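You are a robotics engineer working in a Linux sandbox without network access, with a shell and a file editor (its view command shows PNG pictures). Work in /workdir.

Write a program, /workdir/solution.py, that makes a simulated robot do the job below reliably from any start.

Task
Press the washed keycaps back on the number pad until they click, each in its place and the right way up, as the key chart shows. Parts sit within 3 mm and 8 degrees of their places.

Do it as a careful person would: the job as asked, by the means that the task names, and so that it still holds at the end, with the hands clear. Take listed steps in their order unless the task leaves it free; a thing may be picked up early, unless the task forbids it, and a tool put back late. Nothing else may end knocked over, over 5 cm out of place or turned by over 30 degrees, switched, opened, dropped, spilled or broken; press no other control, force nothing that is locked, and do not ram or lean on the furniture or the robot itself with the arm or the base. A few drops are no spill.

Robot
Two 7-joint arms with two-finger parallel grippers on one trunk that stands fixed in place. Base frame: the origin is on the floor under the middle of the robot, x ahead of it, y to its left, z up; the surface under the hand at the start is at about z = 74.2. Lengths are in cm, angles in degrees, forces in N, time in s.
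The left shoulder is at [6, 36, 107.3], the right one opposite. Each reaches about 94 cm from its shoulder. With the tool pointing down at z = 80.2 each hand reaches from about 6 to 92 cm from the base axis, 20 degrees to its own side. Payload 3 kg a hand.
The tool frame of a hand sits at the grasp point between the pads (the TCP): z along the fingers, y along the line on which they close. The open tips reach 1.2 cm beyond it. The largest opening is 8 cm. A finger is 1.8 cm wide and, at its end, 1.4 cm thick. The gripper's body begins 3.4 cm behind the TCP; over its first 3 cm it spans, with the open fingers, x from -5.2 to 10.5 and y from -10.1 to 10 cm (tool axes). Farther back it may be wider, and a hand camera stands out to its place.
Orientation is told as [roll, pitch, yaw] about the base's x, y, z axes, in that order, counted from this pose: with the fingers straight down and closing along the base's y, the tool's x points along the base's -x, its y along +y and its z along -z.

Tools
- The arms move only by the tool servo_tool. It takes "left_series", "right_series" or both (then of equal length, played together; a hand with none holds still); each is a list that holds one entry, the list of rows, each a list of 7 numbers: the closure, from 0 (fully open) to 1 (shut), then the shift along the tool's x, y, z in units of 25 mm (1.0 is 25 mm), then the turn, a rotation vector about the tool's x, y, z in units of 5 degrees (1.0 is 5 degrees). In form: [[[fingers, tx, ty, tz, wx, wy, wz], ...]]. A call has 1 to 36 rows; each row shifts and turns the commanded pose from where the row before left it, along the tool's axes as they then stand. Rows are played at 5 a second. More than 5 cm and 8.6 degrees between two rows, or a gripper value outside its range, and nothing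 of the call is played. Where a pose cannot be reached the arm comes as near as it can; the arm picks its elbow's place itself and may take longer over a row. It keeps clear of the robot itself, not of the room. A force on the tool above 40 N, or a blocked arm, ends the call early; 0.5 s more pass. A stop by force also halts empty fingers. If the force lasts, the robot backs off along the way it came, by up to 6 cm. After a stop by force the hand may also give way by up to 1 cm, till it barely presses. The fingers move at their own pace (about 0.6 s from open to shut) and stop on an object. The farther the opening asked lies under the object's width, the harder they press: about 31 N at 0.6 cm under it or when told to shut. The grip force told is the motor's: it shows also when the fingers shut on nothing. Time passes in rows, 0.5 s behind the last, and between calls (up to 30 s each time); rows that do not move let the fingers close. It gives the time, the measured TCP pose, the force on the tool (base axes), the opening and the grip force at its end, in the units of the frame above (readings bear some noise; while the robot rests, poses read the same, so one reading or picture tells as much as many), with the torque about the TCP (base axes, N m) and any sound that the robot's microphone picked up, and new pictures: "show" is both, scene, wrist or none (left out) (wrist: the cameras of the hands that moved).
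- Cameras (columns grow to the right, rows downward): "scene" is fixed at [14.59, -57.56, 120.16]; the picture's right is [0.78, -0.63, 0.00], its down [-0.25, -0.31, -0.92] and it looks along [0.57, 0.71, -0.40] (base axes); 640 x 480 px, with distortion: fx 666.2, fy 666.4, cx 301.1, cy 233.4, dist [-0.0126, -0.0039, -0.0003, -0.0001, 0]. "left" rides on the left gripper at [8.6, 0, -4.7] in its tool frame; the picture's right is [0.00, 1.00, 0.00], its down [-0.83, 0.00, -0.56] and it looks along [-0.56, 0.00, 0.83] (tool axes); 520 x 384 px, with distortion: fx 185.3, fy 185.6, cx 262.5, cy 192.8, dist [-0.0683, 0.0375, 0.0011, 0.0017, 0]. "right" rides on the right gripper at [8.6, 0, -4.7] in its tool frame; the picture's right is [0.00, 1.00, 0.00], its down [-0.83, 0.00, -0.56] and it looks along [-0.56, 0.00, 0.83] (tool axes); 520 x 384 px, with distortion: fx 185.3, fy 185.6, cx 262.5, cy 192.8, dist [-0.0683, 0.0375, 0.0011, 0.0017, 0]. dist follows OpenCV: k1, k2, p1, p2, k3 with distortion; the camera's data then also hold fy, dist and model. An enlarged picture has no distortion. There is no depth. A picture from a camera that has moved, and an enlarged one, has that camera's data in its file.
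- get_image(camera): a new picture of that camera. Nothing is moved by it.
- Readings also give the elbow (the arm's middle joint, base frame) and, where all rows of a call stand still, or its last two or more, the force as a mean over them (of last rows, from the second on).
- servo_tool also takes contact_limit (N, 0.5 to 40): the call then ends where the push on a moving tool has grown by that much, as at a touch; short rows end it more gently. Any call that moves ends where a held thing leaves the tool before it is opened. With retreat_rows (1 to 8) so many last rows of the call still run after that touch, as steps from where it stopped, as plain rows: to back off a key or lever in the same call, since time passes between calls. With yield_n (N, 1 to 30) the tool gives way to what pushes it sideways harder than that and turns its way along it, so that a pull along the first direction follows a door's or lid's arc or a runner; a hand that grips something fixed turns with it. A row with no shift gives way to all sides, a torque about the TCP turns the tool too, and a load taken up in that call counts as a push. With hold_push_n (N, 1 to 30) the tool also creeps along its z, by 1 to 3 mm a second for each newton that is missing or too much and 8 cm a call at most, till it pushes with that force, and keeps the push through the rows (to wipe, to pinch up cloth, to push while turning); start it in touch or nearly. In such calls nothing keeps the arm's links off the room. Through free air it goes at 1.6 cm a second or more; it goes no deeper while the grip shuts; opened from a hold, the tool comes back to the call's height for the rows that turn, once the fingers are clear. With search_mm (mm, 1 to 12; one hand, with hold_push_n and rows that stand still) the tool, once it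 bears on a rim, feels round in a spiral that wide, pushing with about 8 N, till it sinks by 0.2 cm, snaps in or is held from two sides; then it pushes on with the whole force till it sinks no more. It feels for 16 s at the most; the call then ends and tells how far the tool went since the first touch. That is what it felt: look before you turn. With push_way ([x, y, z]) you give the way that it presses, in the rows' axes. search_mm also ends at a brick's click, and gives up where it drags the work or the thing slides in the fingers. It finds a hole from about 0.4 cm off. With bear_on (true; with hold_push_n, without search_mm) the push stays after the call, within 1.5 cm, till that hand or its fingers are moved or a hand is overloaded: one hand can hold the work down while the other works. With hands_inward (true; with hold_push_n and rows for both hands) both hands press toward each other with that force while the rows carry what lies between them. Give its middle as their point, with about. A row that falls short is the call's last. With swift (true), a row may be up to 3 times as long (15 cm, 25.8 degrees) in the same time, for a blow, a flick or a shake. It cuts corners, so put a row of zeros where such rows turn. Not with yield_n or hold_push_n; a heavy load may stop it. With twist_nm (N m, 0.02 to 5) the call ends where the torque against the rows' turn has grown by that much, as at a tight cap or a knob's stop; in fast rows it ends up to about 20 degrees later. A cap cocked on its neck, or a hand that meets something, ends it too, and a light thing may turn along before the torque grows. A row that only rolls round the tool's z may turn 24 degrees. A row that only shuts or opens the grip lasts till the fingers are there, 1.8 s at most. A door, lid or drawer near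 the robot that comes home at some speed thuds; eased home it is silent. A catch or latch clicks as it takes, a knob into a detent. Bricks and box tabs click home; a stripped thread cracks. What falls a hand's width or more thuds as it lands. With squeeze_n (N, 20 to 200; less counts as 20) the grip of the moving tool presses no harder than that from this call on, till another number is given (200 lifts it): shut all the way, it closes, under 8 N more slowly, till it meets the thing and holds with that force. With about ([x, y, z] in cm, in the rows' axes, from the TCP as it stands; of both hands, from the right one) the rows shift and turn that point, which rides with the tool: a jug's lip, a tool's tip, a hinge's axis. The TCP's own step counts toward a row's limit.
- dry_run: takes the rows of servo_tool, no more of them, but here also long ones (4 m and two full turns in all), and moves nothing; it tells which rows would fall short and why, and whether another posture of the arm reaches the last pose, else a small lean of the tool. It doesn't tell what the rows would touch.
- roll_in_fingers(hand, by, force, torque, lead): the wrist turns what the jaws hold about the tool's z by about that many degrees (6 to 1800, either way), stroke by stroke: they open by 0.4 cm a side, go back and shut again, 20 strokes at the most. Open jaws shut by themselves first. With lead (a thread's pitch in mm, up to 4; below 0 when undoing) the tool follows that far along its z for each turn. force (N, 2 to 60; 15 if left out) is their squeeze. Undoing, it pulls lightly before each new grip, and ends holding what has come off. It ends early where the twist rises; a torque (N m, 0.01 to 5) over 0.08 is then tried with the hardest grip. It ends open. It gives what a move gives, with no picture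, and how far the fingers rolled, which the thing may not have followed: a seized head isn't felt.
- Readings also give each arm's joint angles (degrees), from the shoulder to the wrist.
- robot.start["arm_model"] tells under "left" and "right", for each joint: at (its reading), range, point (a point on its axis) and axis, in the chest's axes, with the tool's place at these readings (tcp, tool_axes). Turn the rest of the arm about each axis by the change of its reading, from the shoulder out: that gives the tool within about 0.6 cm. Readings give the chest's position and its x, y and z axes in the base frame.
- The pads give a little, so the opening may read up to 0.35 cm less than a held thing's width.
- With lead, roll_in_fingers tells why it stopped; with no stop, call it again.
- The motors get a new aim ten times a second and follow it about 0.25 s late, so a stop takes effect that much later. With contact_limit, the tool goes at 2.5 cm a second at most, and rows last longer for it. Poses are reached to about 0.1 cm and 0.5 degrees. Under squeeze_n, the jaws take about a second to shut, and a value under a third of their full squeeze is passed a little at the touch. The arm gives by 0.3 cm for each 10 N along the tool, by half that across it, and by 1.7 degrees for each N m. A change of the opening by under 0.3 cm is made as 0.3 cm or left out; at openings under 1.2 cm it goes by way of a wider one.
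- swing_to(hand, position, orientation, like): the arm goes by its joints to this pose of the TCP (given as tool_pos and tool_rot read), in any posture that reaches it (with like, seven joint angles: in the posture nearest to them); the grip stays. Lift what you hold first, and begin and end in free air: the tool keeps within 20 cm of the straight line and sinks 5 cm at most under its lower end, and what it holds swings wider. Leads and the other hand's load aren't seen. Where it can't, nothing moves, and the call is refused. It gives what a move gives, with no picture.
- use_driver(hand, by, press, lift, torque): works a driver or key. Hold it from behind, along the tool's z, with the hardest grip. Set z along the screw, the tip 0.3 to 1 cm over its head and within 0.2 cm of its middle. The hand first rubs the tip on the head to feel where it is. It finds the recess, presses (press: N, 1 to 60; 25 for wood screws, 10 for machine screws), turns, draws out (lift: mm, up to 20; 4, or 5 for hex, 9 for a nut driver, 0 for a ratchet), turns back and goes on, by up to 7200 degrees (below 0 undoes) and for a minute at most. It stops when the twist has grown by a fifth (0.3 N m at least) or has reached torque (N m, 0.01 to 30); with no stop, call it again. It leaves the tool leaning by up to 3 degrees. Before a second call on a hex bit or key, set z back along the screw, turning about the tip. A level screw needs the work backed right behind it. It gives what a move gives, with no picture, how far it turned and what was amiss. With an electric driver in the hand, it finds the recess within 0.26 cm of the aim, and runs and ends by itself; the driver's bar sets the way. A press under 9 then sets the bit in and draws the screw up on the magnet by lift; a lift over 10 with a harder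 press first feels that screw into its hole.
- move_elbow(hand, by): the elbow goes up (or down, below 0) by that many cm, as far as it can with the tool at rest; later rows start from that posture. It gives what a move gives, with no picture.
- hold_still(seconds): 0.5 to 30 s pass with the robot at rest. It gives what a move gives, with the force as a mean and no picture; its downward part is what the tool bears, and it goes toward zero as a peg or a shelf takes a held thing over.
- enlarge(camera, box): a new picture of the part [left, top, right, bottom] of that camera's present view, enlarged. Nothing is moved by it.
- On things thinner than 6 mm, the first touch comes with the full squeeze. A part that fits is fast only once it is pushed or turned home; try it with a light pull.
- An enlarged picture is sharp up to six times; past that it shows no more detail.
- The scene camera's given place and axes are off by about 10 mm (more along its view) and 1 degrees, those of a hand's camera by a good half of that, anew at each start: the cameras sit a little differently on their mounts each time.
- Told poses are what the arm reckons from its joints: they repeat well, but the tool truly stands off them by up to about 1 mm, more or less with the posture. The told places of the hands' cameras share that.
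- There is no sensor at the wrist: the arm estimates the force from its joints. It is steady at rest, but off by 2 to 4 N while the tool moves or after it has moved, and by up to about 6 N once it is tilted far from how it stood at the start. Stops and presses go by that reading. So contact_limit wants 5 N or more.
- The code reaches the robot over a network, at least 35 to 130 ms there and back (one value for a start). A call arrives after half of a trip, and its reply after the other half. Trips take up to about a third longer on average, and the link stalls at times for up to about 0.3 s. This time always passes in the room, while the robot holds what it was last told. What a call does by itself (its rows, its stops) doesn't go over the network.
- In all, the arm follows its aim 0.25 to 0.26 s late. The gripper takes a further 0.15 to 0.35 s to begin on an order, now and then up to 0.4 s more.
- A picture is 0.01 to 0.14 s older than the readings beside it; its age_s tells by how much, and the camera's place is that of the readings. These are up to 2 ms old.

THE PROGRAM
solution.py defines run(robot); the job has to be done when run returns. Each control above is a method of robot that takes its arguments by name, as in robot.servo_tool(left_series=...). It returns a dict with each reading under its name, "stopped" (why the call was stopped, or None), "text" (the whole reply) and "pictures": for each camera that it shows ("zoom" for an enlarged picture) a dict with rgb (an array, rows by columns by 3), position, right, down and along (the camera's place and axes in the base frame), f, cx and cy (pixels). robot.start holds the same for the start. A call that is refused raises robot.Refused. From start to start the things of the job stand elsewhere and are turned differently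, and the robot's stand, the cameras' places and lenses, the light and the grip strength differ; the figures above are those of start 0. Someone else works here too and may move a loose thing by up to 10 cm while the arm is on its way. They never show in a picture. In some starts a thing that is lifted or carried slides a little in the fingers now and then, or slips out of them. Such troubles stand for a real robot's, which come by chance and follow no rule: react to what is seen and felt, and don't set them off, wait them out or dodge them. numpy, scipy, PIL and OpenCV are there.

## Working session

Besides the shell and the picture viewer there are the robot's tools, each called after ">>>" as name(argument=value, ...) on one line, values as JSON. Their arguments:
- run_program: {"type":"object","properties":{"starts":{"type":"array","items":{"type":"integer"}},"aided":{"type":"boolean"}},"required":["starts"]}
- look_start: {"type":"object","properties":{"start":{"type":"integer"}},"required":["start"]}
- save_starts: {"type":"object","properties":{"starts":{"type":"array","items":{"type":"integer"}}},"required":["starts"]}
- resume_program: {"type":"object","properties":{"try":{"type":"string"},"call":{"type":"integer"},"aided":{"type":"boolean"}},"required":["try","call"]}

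Start 0 reads:
clock: 0.0
left_tool_pos: [52.19, 13.31, 102.1]
left_tool_rot: [0.0, 0.0, 0.0]
left_ft_force: [0.0, 0.0, 0.0]
left_ft_torque: [0.0, 0.0, 0.0]
left_opening: 8.0
left_gripper_force: 0.1
left_joint angles: [20.6, -2.3, 5.6, 129.1, 0.3, 53.2, 25.9]
left_elbow: [12.19, 32.8, 139.19]
right_tool_pos: [55.46, -29.97, 103.97]
right_tool_rot: [0.0, 0.0, 0.0]
right_ft_force: [0.0, 0.0, 0.0]
right_ft_torque: [0.0, 0.0, 0.0]
right_opening: 8.0
right_gripper_force: 0.0
right_joint angles: [3.8, -6.4, 3.1, 130.9, 0.4, 55.5, 6.6]
right_elbow: [10.59, -35.19, 139.61]
chest position: [0.01, 0.01, 107.28]
chest axes: [[1.0, 0.0, 0.0], [0.0, 1.0, 0.0], [0.0, 0.0, 1.0]]
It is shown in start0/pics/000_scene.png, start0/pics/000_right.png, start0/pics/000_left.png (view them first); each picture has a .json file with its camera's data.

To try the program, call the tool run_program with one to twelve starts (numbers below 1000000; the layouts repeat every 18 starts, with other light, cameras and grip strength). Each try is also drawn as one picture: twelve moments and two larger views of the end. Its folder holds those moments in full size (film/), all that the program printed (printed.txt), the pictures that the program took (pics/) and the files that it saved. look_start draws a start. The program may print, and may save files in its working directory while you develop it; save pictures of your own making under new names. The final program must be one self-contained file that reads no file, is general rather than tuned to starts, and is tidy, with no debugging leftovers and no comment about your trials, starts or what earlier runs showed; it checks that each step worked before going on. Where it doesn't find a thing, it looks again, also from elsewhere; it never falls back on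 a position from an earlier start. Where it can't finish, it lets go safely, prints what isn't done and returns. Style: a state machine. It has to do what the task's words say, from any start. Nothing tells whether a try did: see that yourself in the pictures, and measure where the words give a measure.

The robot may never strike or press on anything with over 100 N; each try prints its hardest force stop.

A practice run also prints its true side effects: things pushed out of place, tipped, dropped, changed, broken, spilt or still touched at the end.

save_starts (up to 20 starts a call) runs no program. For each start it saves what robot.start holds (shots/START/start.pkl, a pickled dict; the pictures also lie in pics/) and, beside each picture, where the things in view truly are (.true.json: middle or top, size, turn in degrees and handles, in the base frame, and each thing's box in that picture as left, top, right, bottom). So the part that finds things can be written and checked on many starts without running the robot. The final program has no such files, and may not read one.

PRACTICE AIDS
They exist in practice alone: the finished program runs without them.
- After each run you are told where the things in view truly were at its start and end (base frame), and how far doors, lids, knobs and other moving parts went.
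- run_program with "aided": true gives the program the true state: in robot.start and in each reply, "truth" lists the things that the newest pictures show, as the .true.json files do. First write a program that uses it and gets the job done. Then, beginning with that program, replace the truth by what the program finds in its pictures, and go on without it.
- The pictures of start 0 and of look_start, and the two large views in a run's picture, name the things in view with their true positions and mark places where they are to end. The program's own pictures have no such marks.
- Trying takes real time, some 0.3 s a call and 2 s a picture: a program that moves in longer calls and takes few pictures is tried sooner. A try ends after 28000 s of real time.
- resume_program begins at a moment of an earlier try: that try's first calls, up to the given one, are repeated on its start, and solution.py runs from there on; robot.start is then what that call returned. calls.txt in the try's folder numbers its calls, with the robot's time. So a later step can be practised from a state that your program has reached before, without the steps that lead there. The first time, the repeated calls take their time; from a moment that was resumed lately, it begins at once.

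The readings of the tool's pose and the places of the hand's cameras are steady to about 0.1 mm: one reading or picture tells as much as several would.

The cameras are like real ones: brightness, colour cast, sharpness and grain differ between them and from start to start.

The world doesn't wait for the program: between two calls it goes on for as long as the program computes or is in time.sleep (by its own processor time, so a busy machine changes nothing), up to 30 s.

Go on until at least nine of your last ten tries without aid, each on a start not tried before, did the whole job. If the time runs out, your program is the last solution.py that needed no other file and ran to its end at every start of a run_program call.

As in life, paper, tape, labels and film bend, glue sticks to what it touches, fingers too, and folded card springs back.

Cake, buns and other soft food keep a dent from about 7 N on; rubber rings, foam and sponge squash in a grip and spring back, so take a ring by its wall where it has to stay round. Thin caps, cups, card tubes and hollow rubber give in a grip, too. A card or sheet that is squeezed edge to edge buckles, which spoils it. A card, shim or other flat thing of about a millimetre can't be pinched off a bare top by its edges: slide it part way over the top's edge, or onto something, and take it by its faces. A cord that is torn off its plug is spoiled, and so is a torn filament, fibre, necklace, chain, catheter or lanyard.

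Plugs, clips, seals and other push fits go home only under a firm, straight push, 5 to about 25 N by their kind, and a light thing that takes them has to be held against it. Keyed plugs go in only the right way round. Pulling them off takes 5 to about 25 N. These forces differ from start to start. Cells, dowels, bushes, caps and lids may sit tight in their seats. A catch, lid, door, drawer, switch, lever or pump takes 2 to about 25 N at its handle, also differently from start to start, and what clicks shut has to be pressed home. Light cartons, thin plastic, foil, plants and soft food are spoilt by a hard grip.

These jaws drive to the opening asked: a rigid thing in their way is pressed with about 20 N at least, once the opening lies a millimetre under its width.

```bash
cd /workdir; ls -laR . | head -50; cat start0/pics/*.json; nproc; free -g; python3 -c "import cv2, scipy, numpy; print(cv2.__version__, scipy.__version__, numpy.__version__)"; pip list 2>/dev/null
```

```text
.:
total 16
drwxr-xr-x  4 agent agent 4096 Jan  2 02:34 .
drwxr-xr-x 22 root  root  4096 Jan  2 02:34 ..
drwxr-xr-x  2 agent agent 4096 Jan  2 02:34 pics
drwxr-xr-x  3 agent agent 4096 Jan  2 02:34 start0

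./pics:
total 8
drwxr-xr-x 2 agent agent 4096 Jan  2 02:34 .
drwxr-xr-x 4 agent agent 4096 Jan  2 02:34 ..

./start0:
total 12
drwxr-xr-x 3 agent agent 4096 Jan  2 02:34 .
drwxr-xr-x 4 agent agent 4096 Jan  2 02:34 ..
drwxr-xr-x 2 agent agent 4096 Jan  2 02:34 pics

./start0/pics:
total 940
drwxr-xr-x 2 agent agent   4096 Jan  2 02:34 .
drwxr-xr-x 3 agent agent   4096 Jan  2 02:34 ..
-rw-r--r-- 1 agent agent    272 Jan  1  1970 000_left.json
-rw-r--r-- 1 agent agent 238076 Jan  1  1970 000_left.png
-rw-r--r-- 1 agent agent    272 Jan  1  1970 000_right.json
-rw-r--r-- 1 agent agent 283135 Jan  1  1970 000_right.png
-rw-r--r-- 1 agent agent    277 Jan  1  1970 000_scene.json
-rw-r--r-- 1 agent agent 411644 Jan  1  1970 000_scene.png
{"position": [43.53, 13.34, 106.83], "right": [-0.0004, 1.0, -0.0021], "down": [0.8264, 0.0015, 0.5631], "along": [0.5631, -0.0015, -0.8264], "f": 185.3, "cx": 262.5, "cy": 192.8, "fy": 185.6, "dist": [-0.0683, 0.0375, 0.0011, 0.0017, 0], "model": "radial", "age_s": 0.05}{"position": [46.96, -30.09, 108.57], "right": [-0.0008, 1.0, -0.0019], "down": [0.8257, 0.0018, 0.564], "along": [0.564, -0.0012, -0.8258], "f": 185.3, "cx": 262.5, "cy": 192.8, "fy": 185.6, "dist": [-0.0683, 0.0375, 0.0011, 0.0017, 0], "model": "radial", "age_s": 0.032}{"position": [14.59, -57.56, 120.16], "right": [0.7789, -0.6272, 0.0], "down": [-0.252, -0.3129, -0.9158], "along": [0.5744, 0.7132, -0.4017], "f": 666.2, "cx": 301.1, "cy": 233.4, "fy": 666.4, "dist": [-0.0126, -0.0039, -0.0003, -0.0001, 0], "model": "radial", "age_s": 0.024}2
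               total        used        free      shared  buff/cache   available
Mem:               3           0           3           0           0           3
Swap:              0           0           0
4.12.0 1.16.1 2.3.5
```

View /workdir/start0/pics/000_scene.png

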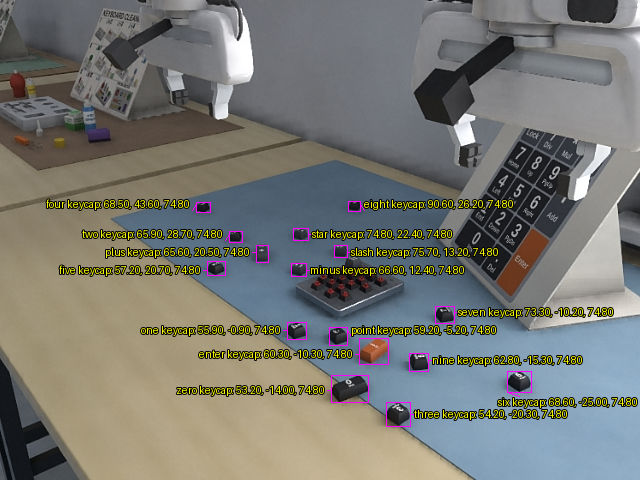

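View /workdir/start0/pics/000_right.png

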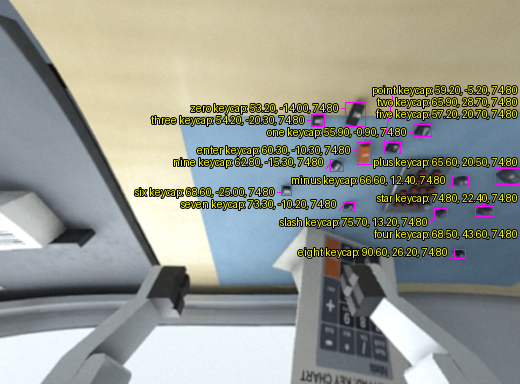

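View /workdir/start0/pics/000_left.png

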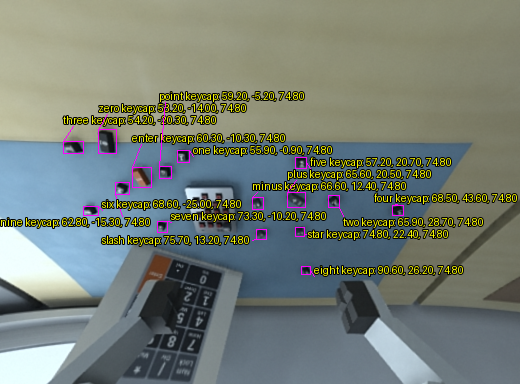

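>>> save_starts(starts=[0,1,2,3,4,5,6,7,8,9,10,11,12,13,14,15,16,17])

```text
shots/0: start.pkl, pics/000_scene.true.json, pics/000_right.true.json, pics/000_left.true.json
shots/1: start.pkl, pics/000_scene.true.json, pics/000_right.true.json, pics/000_left.true.json
shots/2: start.pkl, pics/000_scene.true.json, pics/000_right.true.json, pics/000_left.true.json
shots/3: start.pkl, pics/000_scene.true.json, pics/000_right.true.json, pics/000_left.true.json
shots/4: start.pkl, pics/000_scene.true.json, pics/000_right.true.json, pics/000_left.true.json
shots/5: start.pkl, pics/000_scene.true.json, pics/000_right.true.json, pics/000_left.true.json
shots/6: start.pkl, pics/000_scene.true.json, pics/000_right.true.json, pics/000_left.true.json
shots/7: start.pkl, pics/000_scene.true.json, pics/000_right.true.json, pics/000_left.true.json
shots/8: start.pkl, pics/000_scene.true.json, pics/000_right.true.json, pics/000_left.true.json
shots/9: start.pkl, pics/000_scene.true.json, pics/000_right.true.json, pics/000_left.true.json
shots/10: start.pkl, pics/000_scene.true.json, pics/000_right.true.json, pics/000_left.true.json
shots/11: start.pkl, pics/000_scene.true.json, pics/000_right.true.json, pics/000_left.true.json
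shots/12: start.pkl, pics/000_scene.true.json, pics/000_right.true.json, pics/000_left.true.json
shots/13: start.pkl, pics/000_scene.true.json, pics/000_right.true.json, pics/000_left.true.json
shots/14: start.pkl, pics/000_scene.true.json, pics/000_right.true.json, pics/000_left.true.json
shots/15: start.pkl, pics/000_scene.true.json, pics/000_right.true.json, pics/000_left.true.json
shots/16: start.pkl, pics/000_scene.true.json, pics/000_right.true.json, pics/000_left.true.json
shots/17: start.pkl, pics/000_scene.true.json, pics/000_right.true.json, pics/000_left.true.json
```

>>> look_start(start=1)

```text
clock: 0.0
left_tool_pos: [49.28, 17.98, 102.86]
left_tool_rot: [0.0, 0.0, 0.0]
left_ft_force: [0.0, 0.0, 0.0]
left_ft_torque: [0.0, 0.0, 0.0]
left_opening: 8.0
left_gripper_force: 0.0
left_joint angles: [16.2, -10.6, 6.3, 137.2, 1.5, 53.4, 21.5]
left_elbow: [7.91, 34.49, 139.9]
right_tool_pos: [56.79, -31.8, 101.96]
right_tool_rot: [0.0, 0.0, 0.1]
right_ft_force: [0.0, 0.0, 0.0]
right_ft_torque: [0.0, 0.0, 0.0]
right_opening: 8.0
right_gripper_force: 0.1
right_joint angles: [2.9, -3.0, 1.8, 130.2, 0.1, 52.8, 4.6]
right_elbow: [12.6, -35.39, 139.3]
chest position: [-0.0, -0.01, 107.3]
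chest axes: [[1.0, 0.0004, 0.0], [-0.0004, 1.0, 0.0], [0.0, 0.0, 1.0]]
pictures: runs/002_start1/pics/000_scene.png, runs/002_start1/pics/000_right.png, runs/002_start1/pics/000_left.png
```

```bash
cd /workdir; ls -R shots/0 runs; cat shots/0/pics/000_left.true.json; python3 -c "
import pickle
d=pickle.load(open('shots/0/start.pkl','rb'))
for k,v in d.items():
    if k=='pictures':
        for c,p in v.items(): print(c,{a:(b if a!='rgb' else b.shape) for a,b in p.items()})
    else: print(k,':',v)
"; which gcc g++ cc; python3 --version; python3 -c "help('modules')" 2>/dev/null | head -120; fc-list | head
```

```text
runs:
002_start1

runs/002_start1:
pics

runs/002_start1/pics:
000_left.json
000_left.png
000_right.json
000_right.png
000_scene.json
000_scene.png

shots/0:
pics
start.pkl

shots/0/pics:
000_left.json
000_left.png
000_left.true.json
000_right.json
000_right.png
000_right.true.json
000_scene.json
000_scene.png
000_scene.true.json
{"time_s": 0.0, "things": [{"name": "slash keycap", "centre": [75.7, 13.2, 74.8], "size": [1.8, 1.8, 1.2], "yaw": 42.0, "tilt": 0, "foot_top_z": [74.2, 75.4], "box": [256, 229, 266, 239]}, {"name": "star keycap", "centre": [74.8, 22.4, 74.8], "size": [1.8, 1.8, 1.2], "yaw": 14.0, "tilt": 0, "foot_top_z": [74.2, 75.4], "box": [295, 227, 304, 236]}, {"name": "minus keycap", "centre": [66.6, 12.4, 74.8], "size": [1.8, 1.8, 1.2], "yaw": -158.0, "tilt": 0, "foot_top_z": [74.2, 75.4], "box": [252, 197, 263, 209]}, {"name": "seven keycap", "centre": [73.3, -10.2, 74.8], "size": [1.8, 1.8, 1.2], "yaw": -113.0, "tilt": 0, "foot_top_z": [74.2, 75.4], "box": [157, 221, 167, 232]}, {"name": "eight keycap", "centre": [90.6, 26.2, 74.8], "size": [1.8, 1.8, 1.2], "yaw": 119.0, "tilt": 0, "foot_top_z": [74.2, 75.4], "box": [301, 266, 310, 274]},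 {"name": "nine keycap", "centre": [62.8, -15.3, 74.8], "size": [1.8, 1.8, 1.2], "yaw": 60.0, "tilt": 0, "foot_top_z": [74.2, 75.4], "box": [115, 182, 129, 194]}, {"name": "plus keycap", "centre": [65.6, 20.5, 74.8], "size": [1.8, 3.7, 1.2], "yaw": -34.0, "tilt": 0, "foot_top_z": [74.2, 75.4], "box": [287, 192, 305, 207]}, {"name": "four keycap", "centre": [68.5, 43.6, 74.8], "size": [1.8, 1.8, 1.2], "yaw": 116.0, "tilt": 0, "foot_top_z": [74.2, 75.4], "box": [392, 205, 403, 215]}, {"name": "five keycap", "centre": [57.2, 20.7, 74.8], "size": [1.8, 1.8, 1.2], "yaw": -82.0, "tilt": 0, "foot_top_z": [74.2, 75.4], "box": [295, 157, 306, 168]}, {"name": "six keycap", "centre": [68.6, -25.0, 74.8], "size": [1.8, 1.8, 1.2], "yaw": 173.0, "tilt": 0, "foot_top_z": [74.2, 75.4], "box": [83, 206, 98, 215]}, {"name": "one keycap", "centre": [55.9, -0.9, 74.8], "size": [1.8, 1.8, 1.2], "yaw": 83.0, "tilt": 0, "foot_top_z": [74.2, 75.4], "box": [177, 150, 189, 162]}, {"name": "two keycap", "centre": [65.9, 28.7, 74.8], "size": [1.8, 1.8, 1.2], "yaw": 137.0, "tilt": 0, "foot_top_z": [74.2, 75.4], "box": [328, 195, 339, 207]}, {"name": "three keycap", "centre": [54.2, -20.3, 74.8], "size": [1.8, 1.8, 1.2], "yaw": 1.0, "tilt": 0, "foot_top_z": [74.2, 75.4], "box": [63, 141, 83, 153]}, {"name": "enter keycap", "centre": [60.3, -10.3, 74.8], "size": [1.8, 3.7, 1.2], "yaw": -79.0, "tilt": 0, "foot_top_z": [74.2, 75.4], "box": [132, 167, 151, 187]}, {"name": "zero keycap", "centre": [53.2, -14.0, 74.8], "size": [3.7, 1.8, 1.2], "yaw": 166.0, "tilt": 5, "foot_top_z": [74.0, 75.6], "box": [98, 129, 116, 153]}, {"name": "point keycap", "centre": [59.2, -5.2, 74.8], "size": [1.8, 1.8, 1.2], "yaw": 82.0, "tilt": 0, "foot_top_z": [74.2, 75.4], "box": [159, 166, 171, 178]}]}stopped : None
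text : clock: 0.0
left_tool_pos: [52.19, 13.31, 102.1]
left_tool_rot: [0.0, 0.0, 0.0]
left_ft_force: [0.0, 0.0, 0.0]
left_ft_torque: [0.0, 0.0, 0.0]
left_opening: 8.0
left_gripper_force: 0.1
left_joint angles: [20.6, -2.3, 5.6, 129.1, 0.3, 53.2, 25.9]
left_elbow: [12.19, 32.8, 139.19]
right_tool_pos: [55.46, -29.97, 103.97]
right_tool_rot: [0.0, 0.0, 0.0]
right_ft_force: [0.0, 0.0, 0.0]
right_ft_torque: [0.0, 0.0, 0.0]
right_opening: 8.0
right_gripper_force: 0.0
right_joint angles: [3.8, -6.4, 3.1, 130.9, 0.4, 55.5, 6.6]
right_elbow: [10.59, -35.19, 139.61]
chest position: [0.01, 0.01, 107.28]
chest axes: [[1.0, 0.0, 0.0], [0.0, 1.0, 0.0], [0.0, 0.0, 1.0]]
clock : 0.0
left_tool_pos : [52.19, 13.31, 102.1]
left_tool_rot : [0.0, 0.0, 0.0]
left_ft_force : [0.0, 0.0, 0.0]
left_ft_torque : [0.0, 0.0, 0.0]
left_opening : 8.0
left_gripper_force : 0.1
left_joint angles : [20.6, -2.3, 5.6, 129.1, 0.3, 53.2, 25.9]
left_elbow : [12.19, 32.8, 139.19]
right_tool_pos : [55.46, -29.97, 103.97]
right_tool_rot : [0.0, 0.0, 0.0]
right_ft_force : [0.0, 0.0, 0.0]
right_ft_torque : [0.0, 0.0, 0.0]
right_opening : 8.0
right_gripper_force : 0.0
right_joint angles : [3.8, -6.4, 3.1, 130.9, 0.4, 55.5, 6.6]
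right_elbow : [10.59, -35.19, 139.61]
chest position : [0.01, 0.01, 107.28]
chest axes : [[1.0, 0.0, 0.0], [0.0, 1.0, 0.0], [0.0, 0.0, 1.0]]
scene {'position': array([ 14.59, -57.56, 120.16]), 'right': array([ 0.7789, -0.6272,  0.    ]), 'down': array([-0.252 , -0.3129, -0.9158]), 'along': array([ 0.5744,  0.7132, -0.4017]), 'f': 666.2, 'cx': 301.1, 'cy': 233.4, 'fy': 666.4, 'dist': array([-0.0126, -0.0039, -0.0003, -0.0001,  0.    ]), 'model': 'radial', 'age_s': 0.024, 'rgb': (480, 640, 3)}
right {'position': array([ 46.96, -30.09, 108.57]), 'right': array([-8.0e-04,  1.0e+00, -1.9e-03]), 'down': array([0.8257, 0.0018, 0.564 ]), 'along': array([ 0.564 , -0.0012, -0.8258]), 'f': 185.3, 'cx': 262.5, 'cy': 192.8, 'fy': 185.6, 'dist': array([-0.0683,  0.0375,  0.0011,  0.0017,  0.    ]), 'model': 'radial', 'age_s': 0.032, 'rgb': (384, 520, 3)}
left {'position': array([ 43.53,  13.34, 106.83]), 'right': array([-4.0e-04,  1.0e+00, -2.1e-03]), 'down': array([0.8264, 0.0015, 0.5631]), 'along': array([ 0.5631, -0.0015, -0.8264]), 'f': 185.3, 'cx': 262.5, 'cy': 192.8, 'fy': 185.6, 'dist': array([-0.0683,  0.0375,  0.0011,  0.0017,  0.    ]), 'model': 'radial', 'age_s': 0.05, 'rgb': (384, 520, 3)}
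arm_model : {'left': {'at': [20.55, -2.31, 5.58, 129.1, 0.3, 53.22, 25.93], 'range': [[-164.0, 164.0], [-99.0, 99.0], [-164.0, 164.0], [6.0, 174.0], [-164.0, 164.0], [-33.0, 179.0], [-209.0, 119.0]], 'point': [[6.0, 36.0, 0.0], [6.0, 36.0, 0.0], [4.81, 36.45, 31.57], [12.21, 32.81, 31.91], [44.28, 17.15, 15.51], [44.28, 17.15, 15.51], [52.19, 13.3, 4.8]], 'axis': [[0.0, 0.0, -1.0], [0.351, 0.9364, 0.0], [0.0377, -0.0141, -0.9992], [0.4404, 0.8978, 0.0039], [-0.7199, 0.3505, 0.5991], [0.4377, 0.8991, -0.0002], [0.0005, 0.0, 1.0]], 'slides': [False, False, False, False, False, False, False], 'tcp': [52.18, 13.3, -5.2], 'tool_axes': [[-1.0, 0.0004, 0.0005], [0.0004, 1.0, 0.0], [-0.0005, 0.0, -1.0]]}, 'right': {'at': [3.79, -6.42, 3.1, 130.89, 0.43, 55.47, 6.62], 'range': [[-164.0, 164.0], [-99.0, 99.0], [-164.0, 164.0], [6.0, 174.0], [-164.0, 164.0], [-33.0, 179.0], [-209.0, 119.0]], 'point': [[6.0, -36.0, 0.0], [6.0, -36.0, 0.0], [2.48, -36.23, 31.4], [10.62, -35.25, 32.32], [46.69, -30.99, 17.38], [46.69, -30.99, 17.38], [55.44, -29.98, 6.69]], 'axis': [[0.0, 0.0, 1.0], [-0.066, 0.9978, 0.0], [-0.1115, -0.0074, 0.9937], [-0.1196, 0.9928, -0.006], [0.8188, 0.0952, -0.5661], [-0.1153, 0.9933, 0.0002], [0.0008, 0.0003, -1.0]], 'slides': [False, False, False, False, False, False, False], 'tcp': [55.45, -29.97, -3.31], 'tool_axes': [[-1.0, 0.0, -0.0008], [0.0, 1.0, 0.0003], [0.0008, 0.0003, -1.0]]}}
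Python 3.13.15

Please wait a moment while I gather a list of all available modules...

OpenGL              _stat               fcntl               readline
PIL                 _statistics         filecmp             reprlib
__future__          _string             fileinput           resource
__hello__           _strptime           fnmatch             rlcompleter
__phello__          _struct             fractions           robot_link
_abc                _suggestions        fsspec              runpy
_aix_support        _symtable           ftplib              sched
_android_support    _sysconfig          functools           scipy
_apple_support      _sysconfigdata__linux_x86_64-linux-gnu gc                  secrets
_ast                _testbuffer         genericpath         select
_asyncio            _testcapi           getopt              selectors
_bisect             _testclinic         getpass             shelve
_blake2             _testclinic_limited gettext             shlex
_bz2                _testexternalinspection glfw                shutil
_codecs             _testimportmultiple glob                signal
_codecs_cn          _testinternalcapi   graphlib            site
_codecs_hk          _testlimitedcapi    grp                 smtplib
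_codecs_iso2022     _testmultiphase     gzip                socket
_codecs_jp          _testsinglephase    hashlib             socketserver
_codecs_kr          _thread             heapq               sqlite3
_codecs_tw          _threading_local    hmac                sre_compile
_collections        _tokenize           html                sre_constants
_collections_abc    _tracemalloc        http                sre_parse
_colorize           _typing             idlelib             ssl
_compat_pickle      _uuid               imaplib             stat
_compression        _warnings           importlib           statistics
_contextvars        _weakref            importlib_resources string
_csv                _weakrefset         inspect             stringprep
_ctypes             _xxtestfuzz         io                  struct
_ctypes_test        _zoneinfo           ipaddress           subprocess
_curses             abc                 itertools           symtable
_curses_panel       absl                json                sys
_datetime           antigravity         keyword             sysconfig
_dbm                argparse            linecache           syslog
_decimal            array               locale              tabnanny
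_elementtree        ast                 logging             tarfile
_functools          asyncio             lzma                tempfile
_gdbm               atexit              mailbox             termios
_hashlib            base64              marshal             test
_heapq              bdb                 math                textwrap
_imp                binascii            mimetypes           this
_interpchannels     bisect              mmap                threading
_interpqueues       builtins            modulefinder        time
_interpreters       bz2                 mujoco              timeit
_io                 cProfile            multiprocessing     tkinter
_ios_support        calendar            netrc               token
_json               cmath               ntpath              tokenize
_locale             cmd                 nturl2path          tomllib
_lsprof             code                numbers             trace
_lzma               codecs              numpy               traceback
_markupbase         codeop              opcode              tracemalloc
_md5                collections         operator            tty
_multibytecodec     colorsys            optparse            turtle
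_multiprocessing    compileall          os                  turtledemo
_opcode             concurrent          pathlib             types
_opcode_metadata    configparser        pdb                 typing
_operator           contextlib          pickle              typing_extensions
_osx_support        contextvars         pickletools         unicodedata
_pickle             copy                pkgutil             unittest
_posixshmem         copyreg             platform            urllib
_posixsubprocess    csv                 plistlib            uuid
_py_abc             ctypes              poplib              venv
_pydatetime         curses              posix               warnings
_pydecimal          cv2                 posixpath           wave
_pyio               dataclasses         pprint              weakref
_pylong             datetime            profile             webbrowser
_pyrepl             dbm                 pstats              wsgiref
_queue              decimal             pty                 xml
_random             difflib             pwd                 xmlrpc
_sha1               dis                 py_compile          xxlimited
_sha2               doctest             pyclbr              xxlimited_35
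_sha3               email               pydoc               xxsubtype
_signal             encodings           pydoc_data          zipapp
_sitebuiltins       ensurepip           pyexpat             zipfile
_socket             enum                queue               zipimport
_sqlite3            errno               quopri              zipp
_sre                etils               random              zlib
_ssl                faulthandler        re                  zoneinfo

Enter any module name to get more help.  Or, type "modules spam" to search
for modules whose name or summary contain the string "spam".
which: no gcc in (/usr/local/sbin:/usr/local/bin:/usr/sbin:/usr/bin:/sbin:/bin)
which: no g++ in (/usr/local/sbin:/usr/local/bin:/usr/sbin:/usr/bin:/sbin:/bin)
which: no cc in (/usr/local/sbin:/usr/local/bin:/usr/sbin:/usr/bin:/sbin:/bin)
bash: fc-list: command not found
```

```bash
cd /workdir; mkdir -p v; python3 -c "
import cv2,numpy as np
for k in range(3):
    ims=[cv2.imread(f'shots/{i}/pics/000_scene.png') for i in range(6*k,6*k+6)]
    cv2.imwrite(f'v/sc{k}.png',np.vstack([np.hstack(ims[:3]),np.hstack(ims[3:])]))
"
```

```text
(no output)
```

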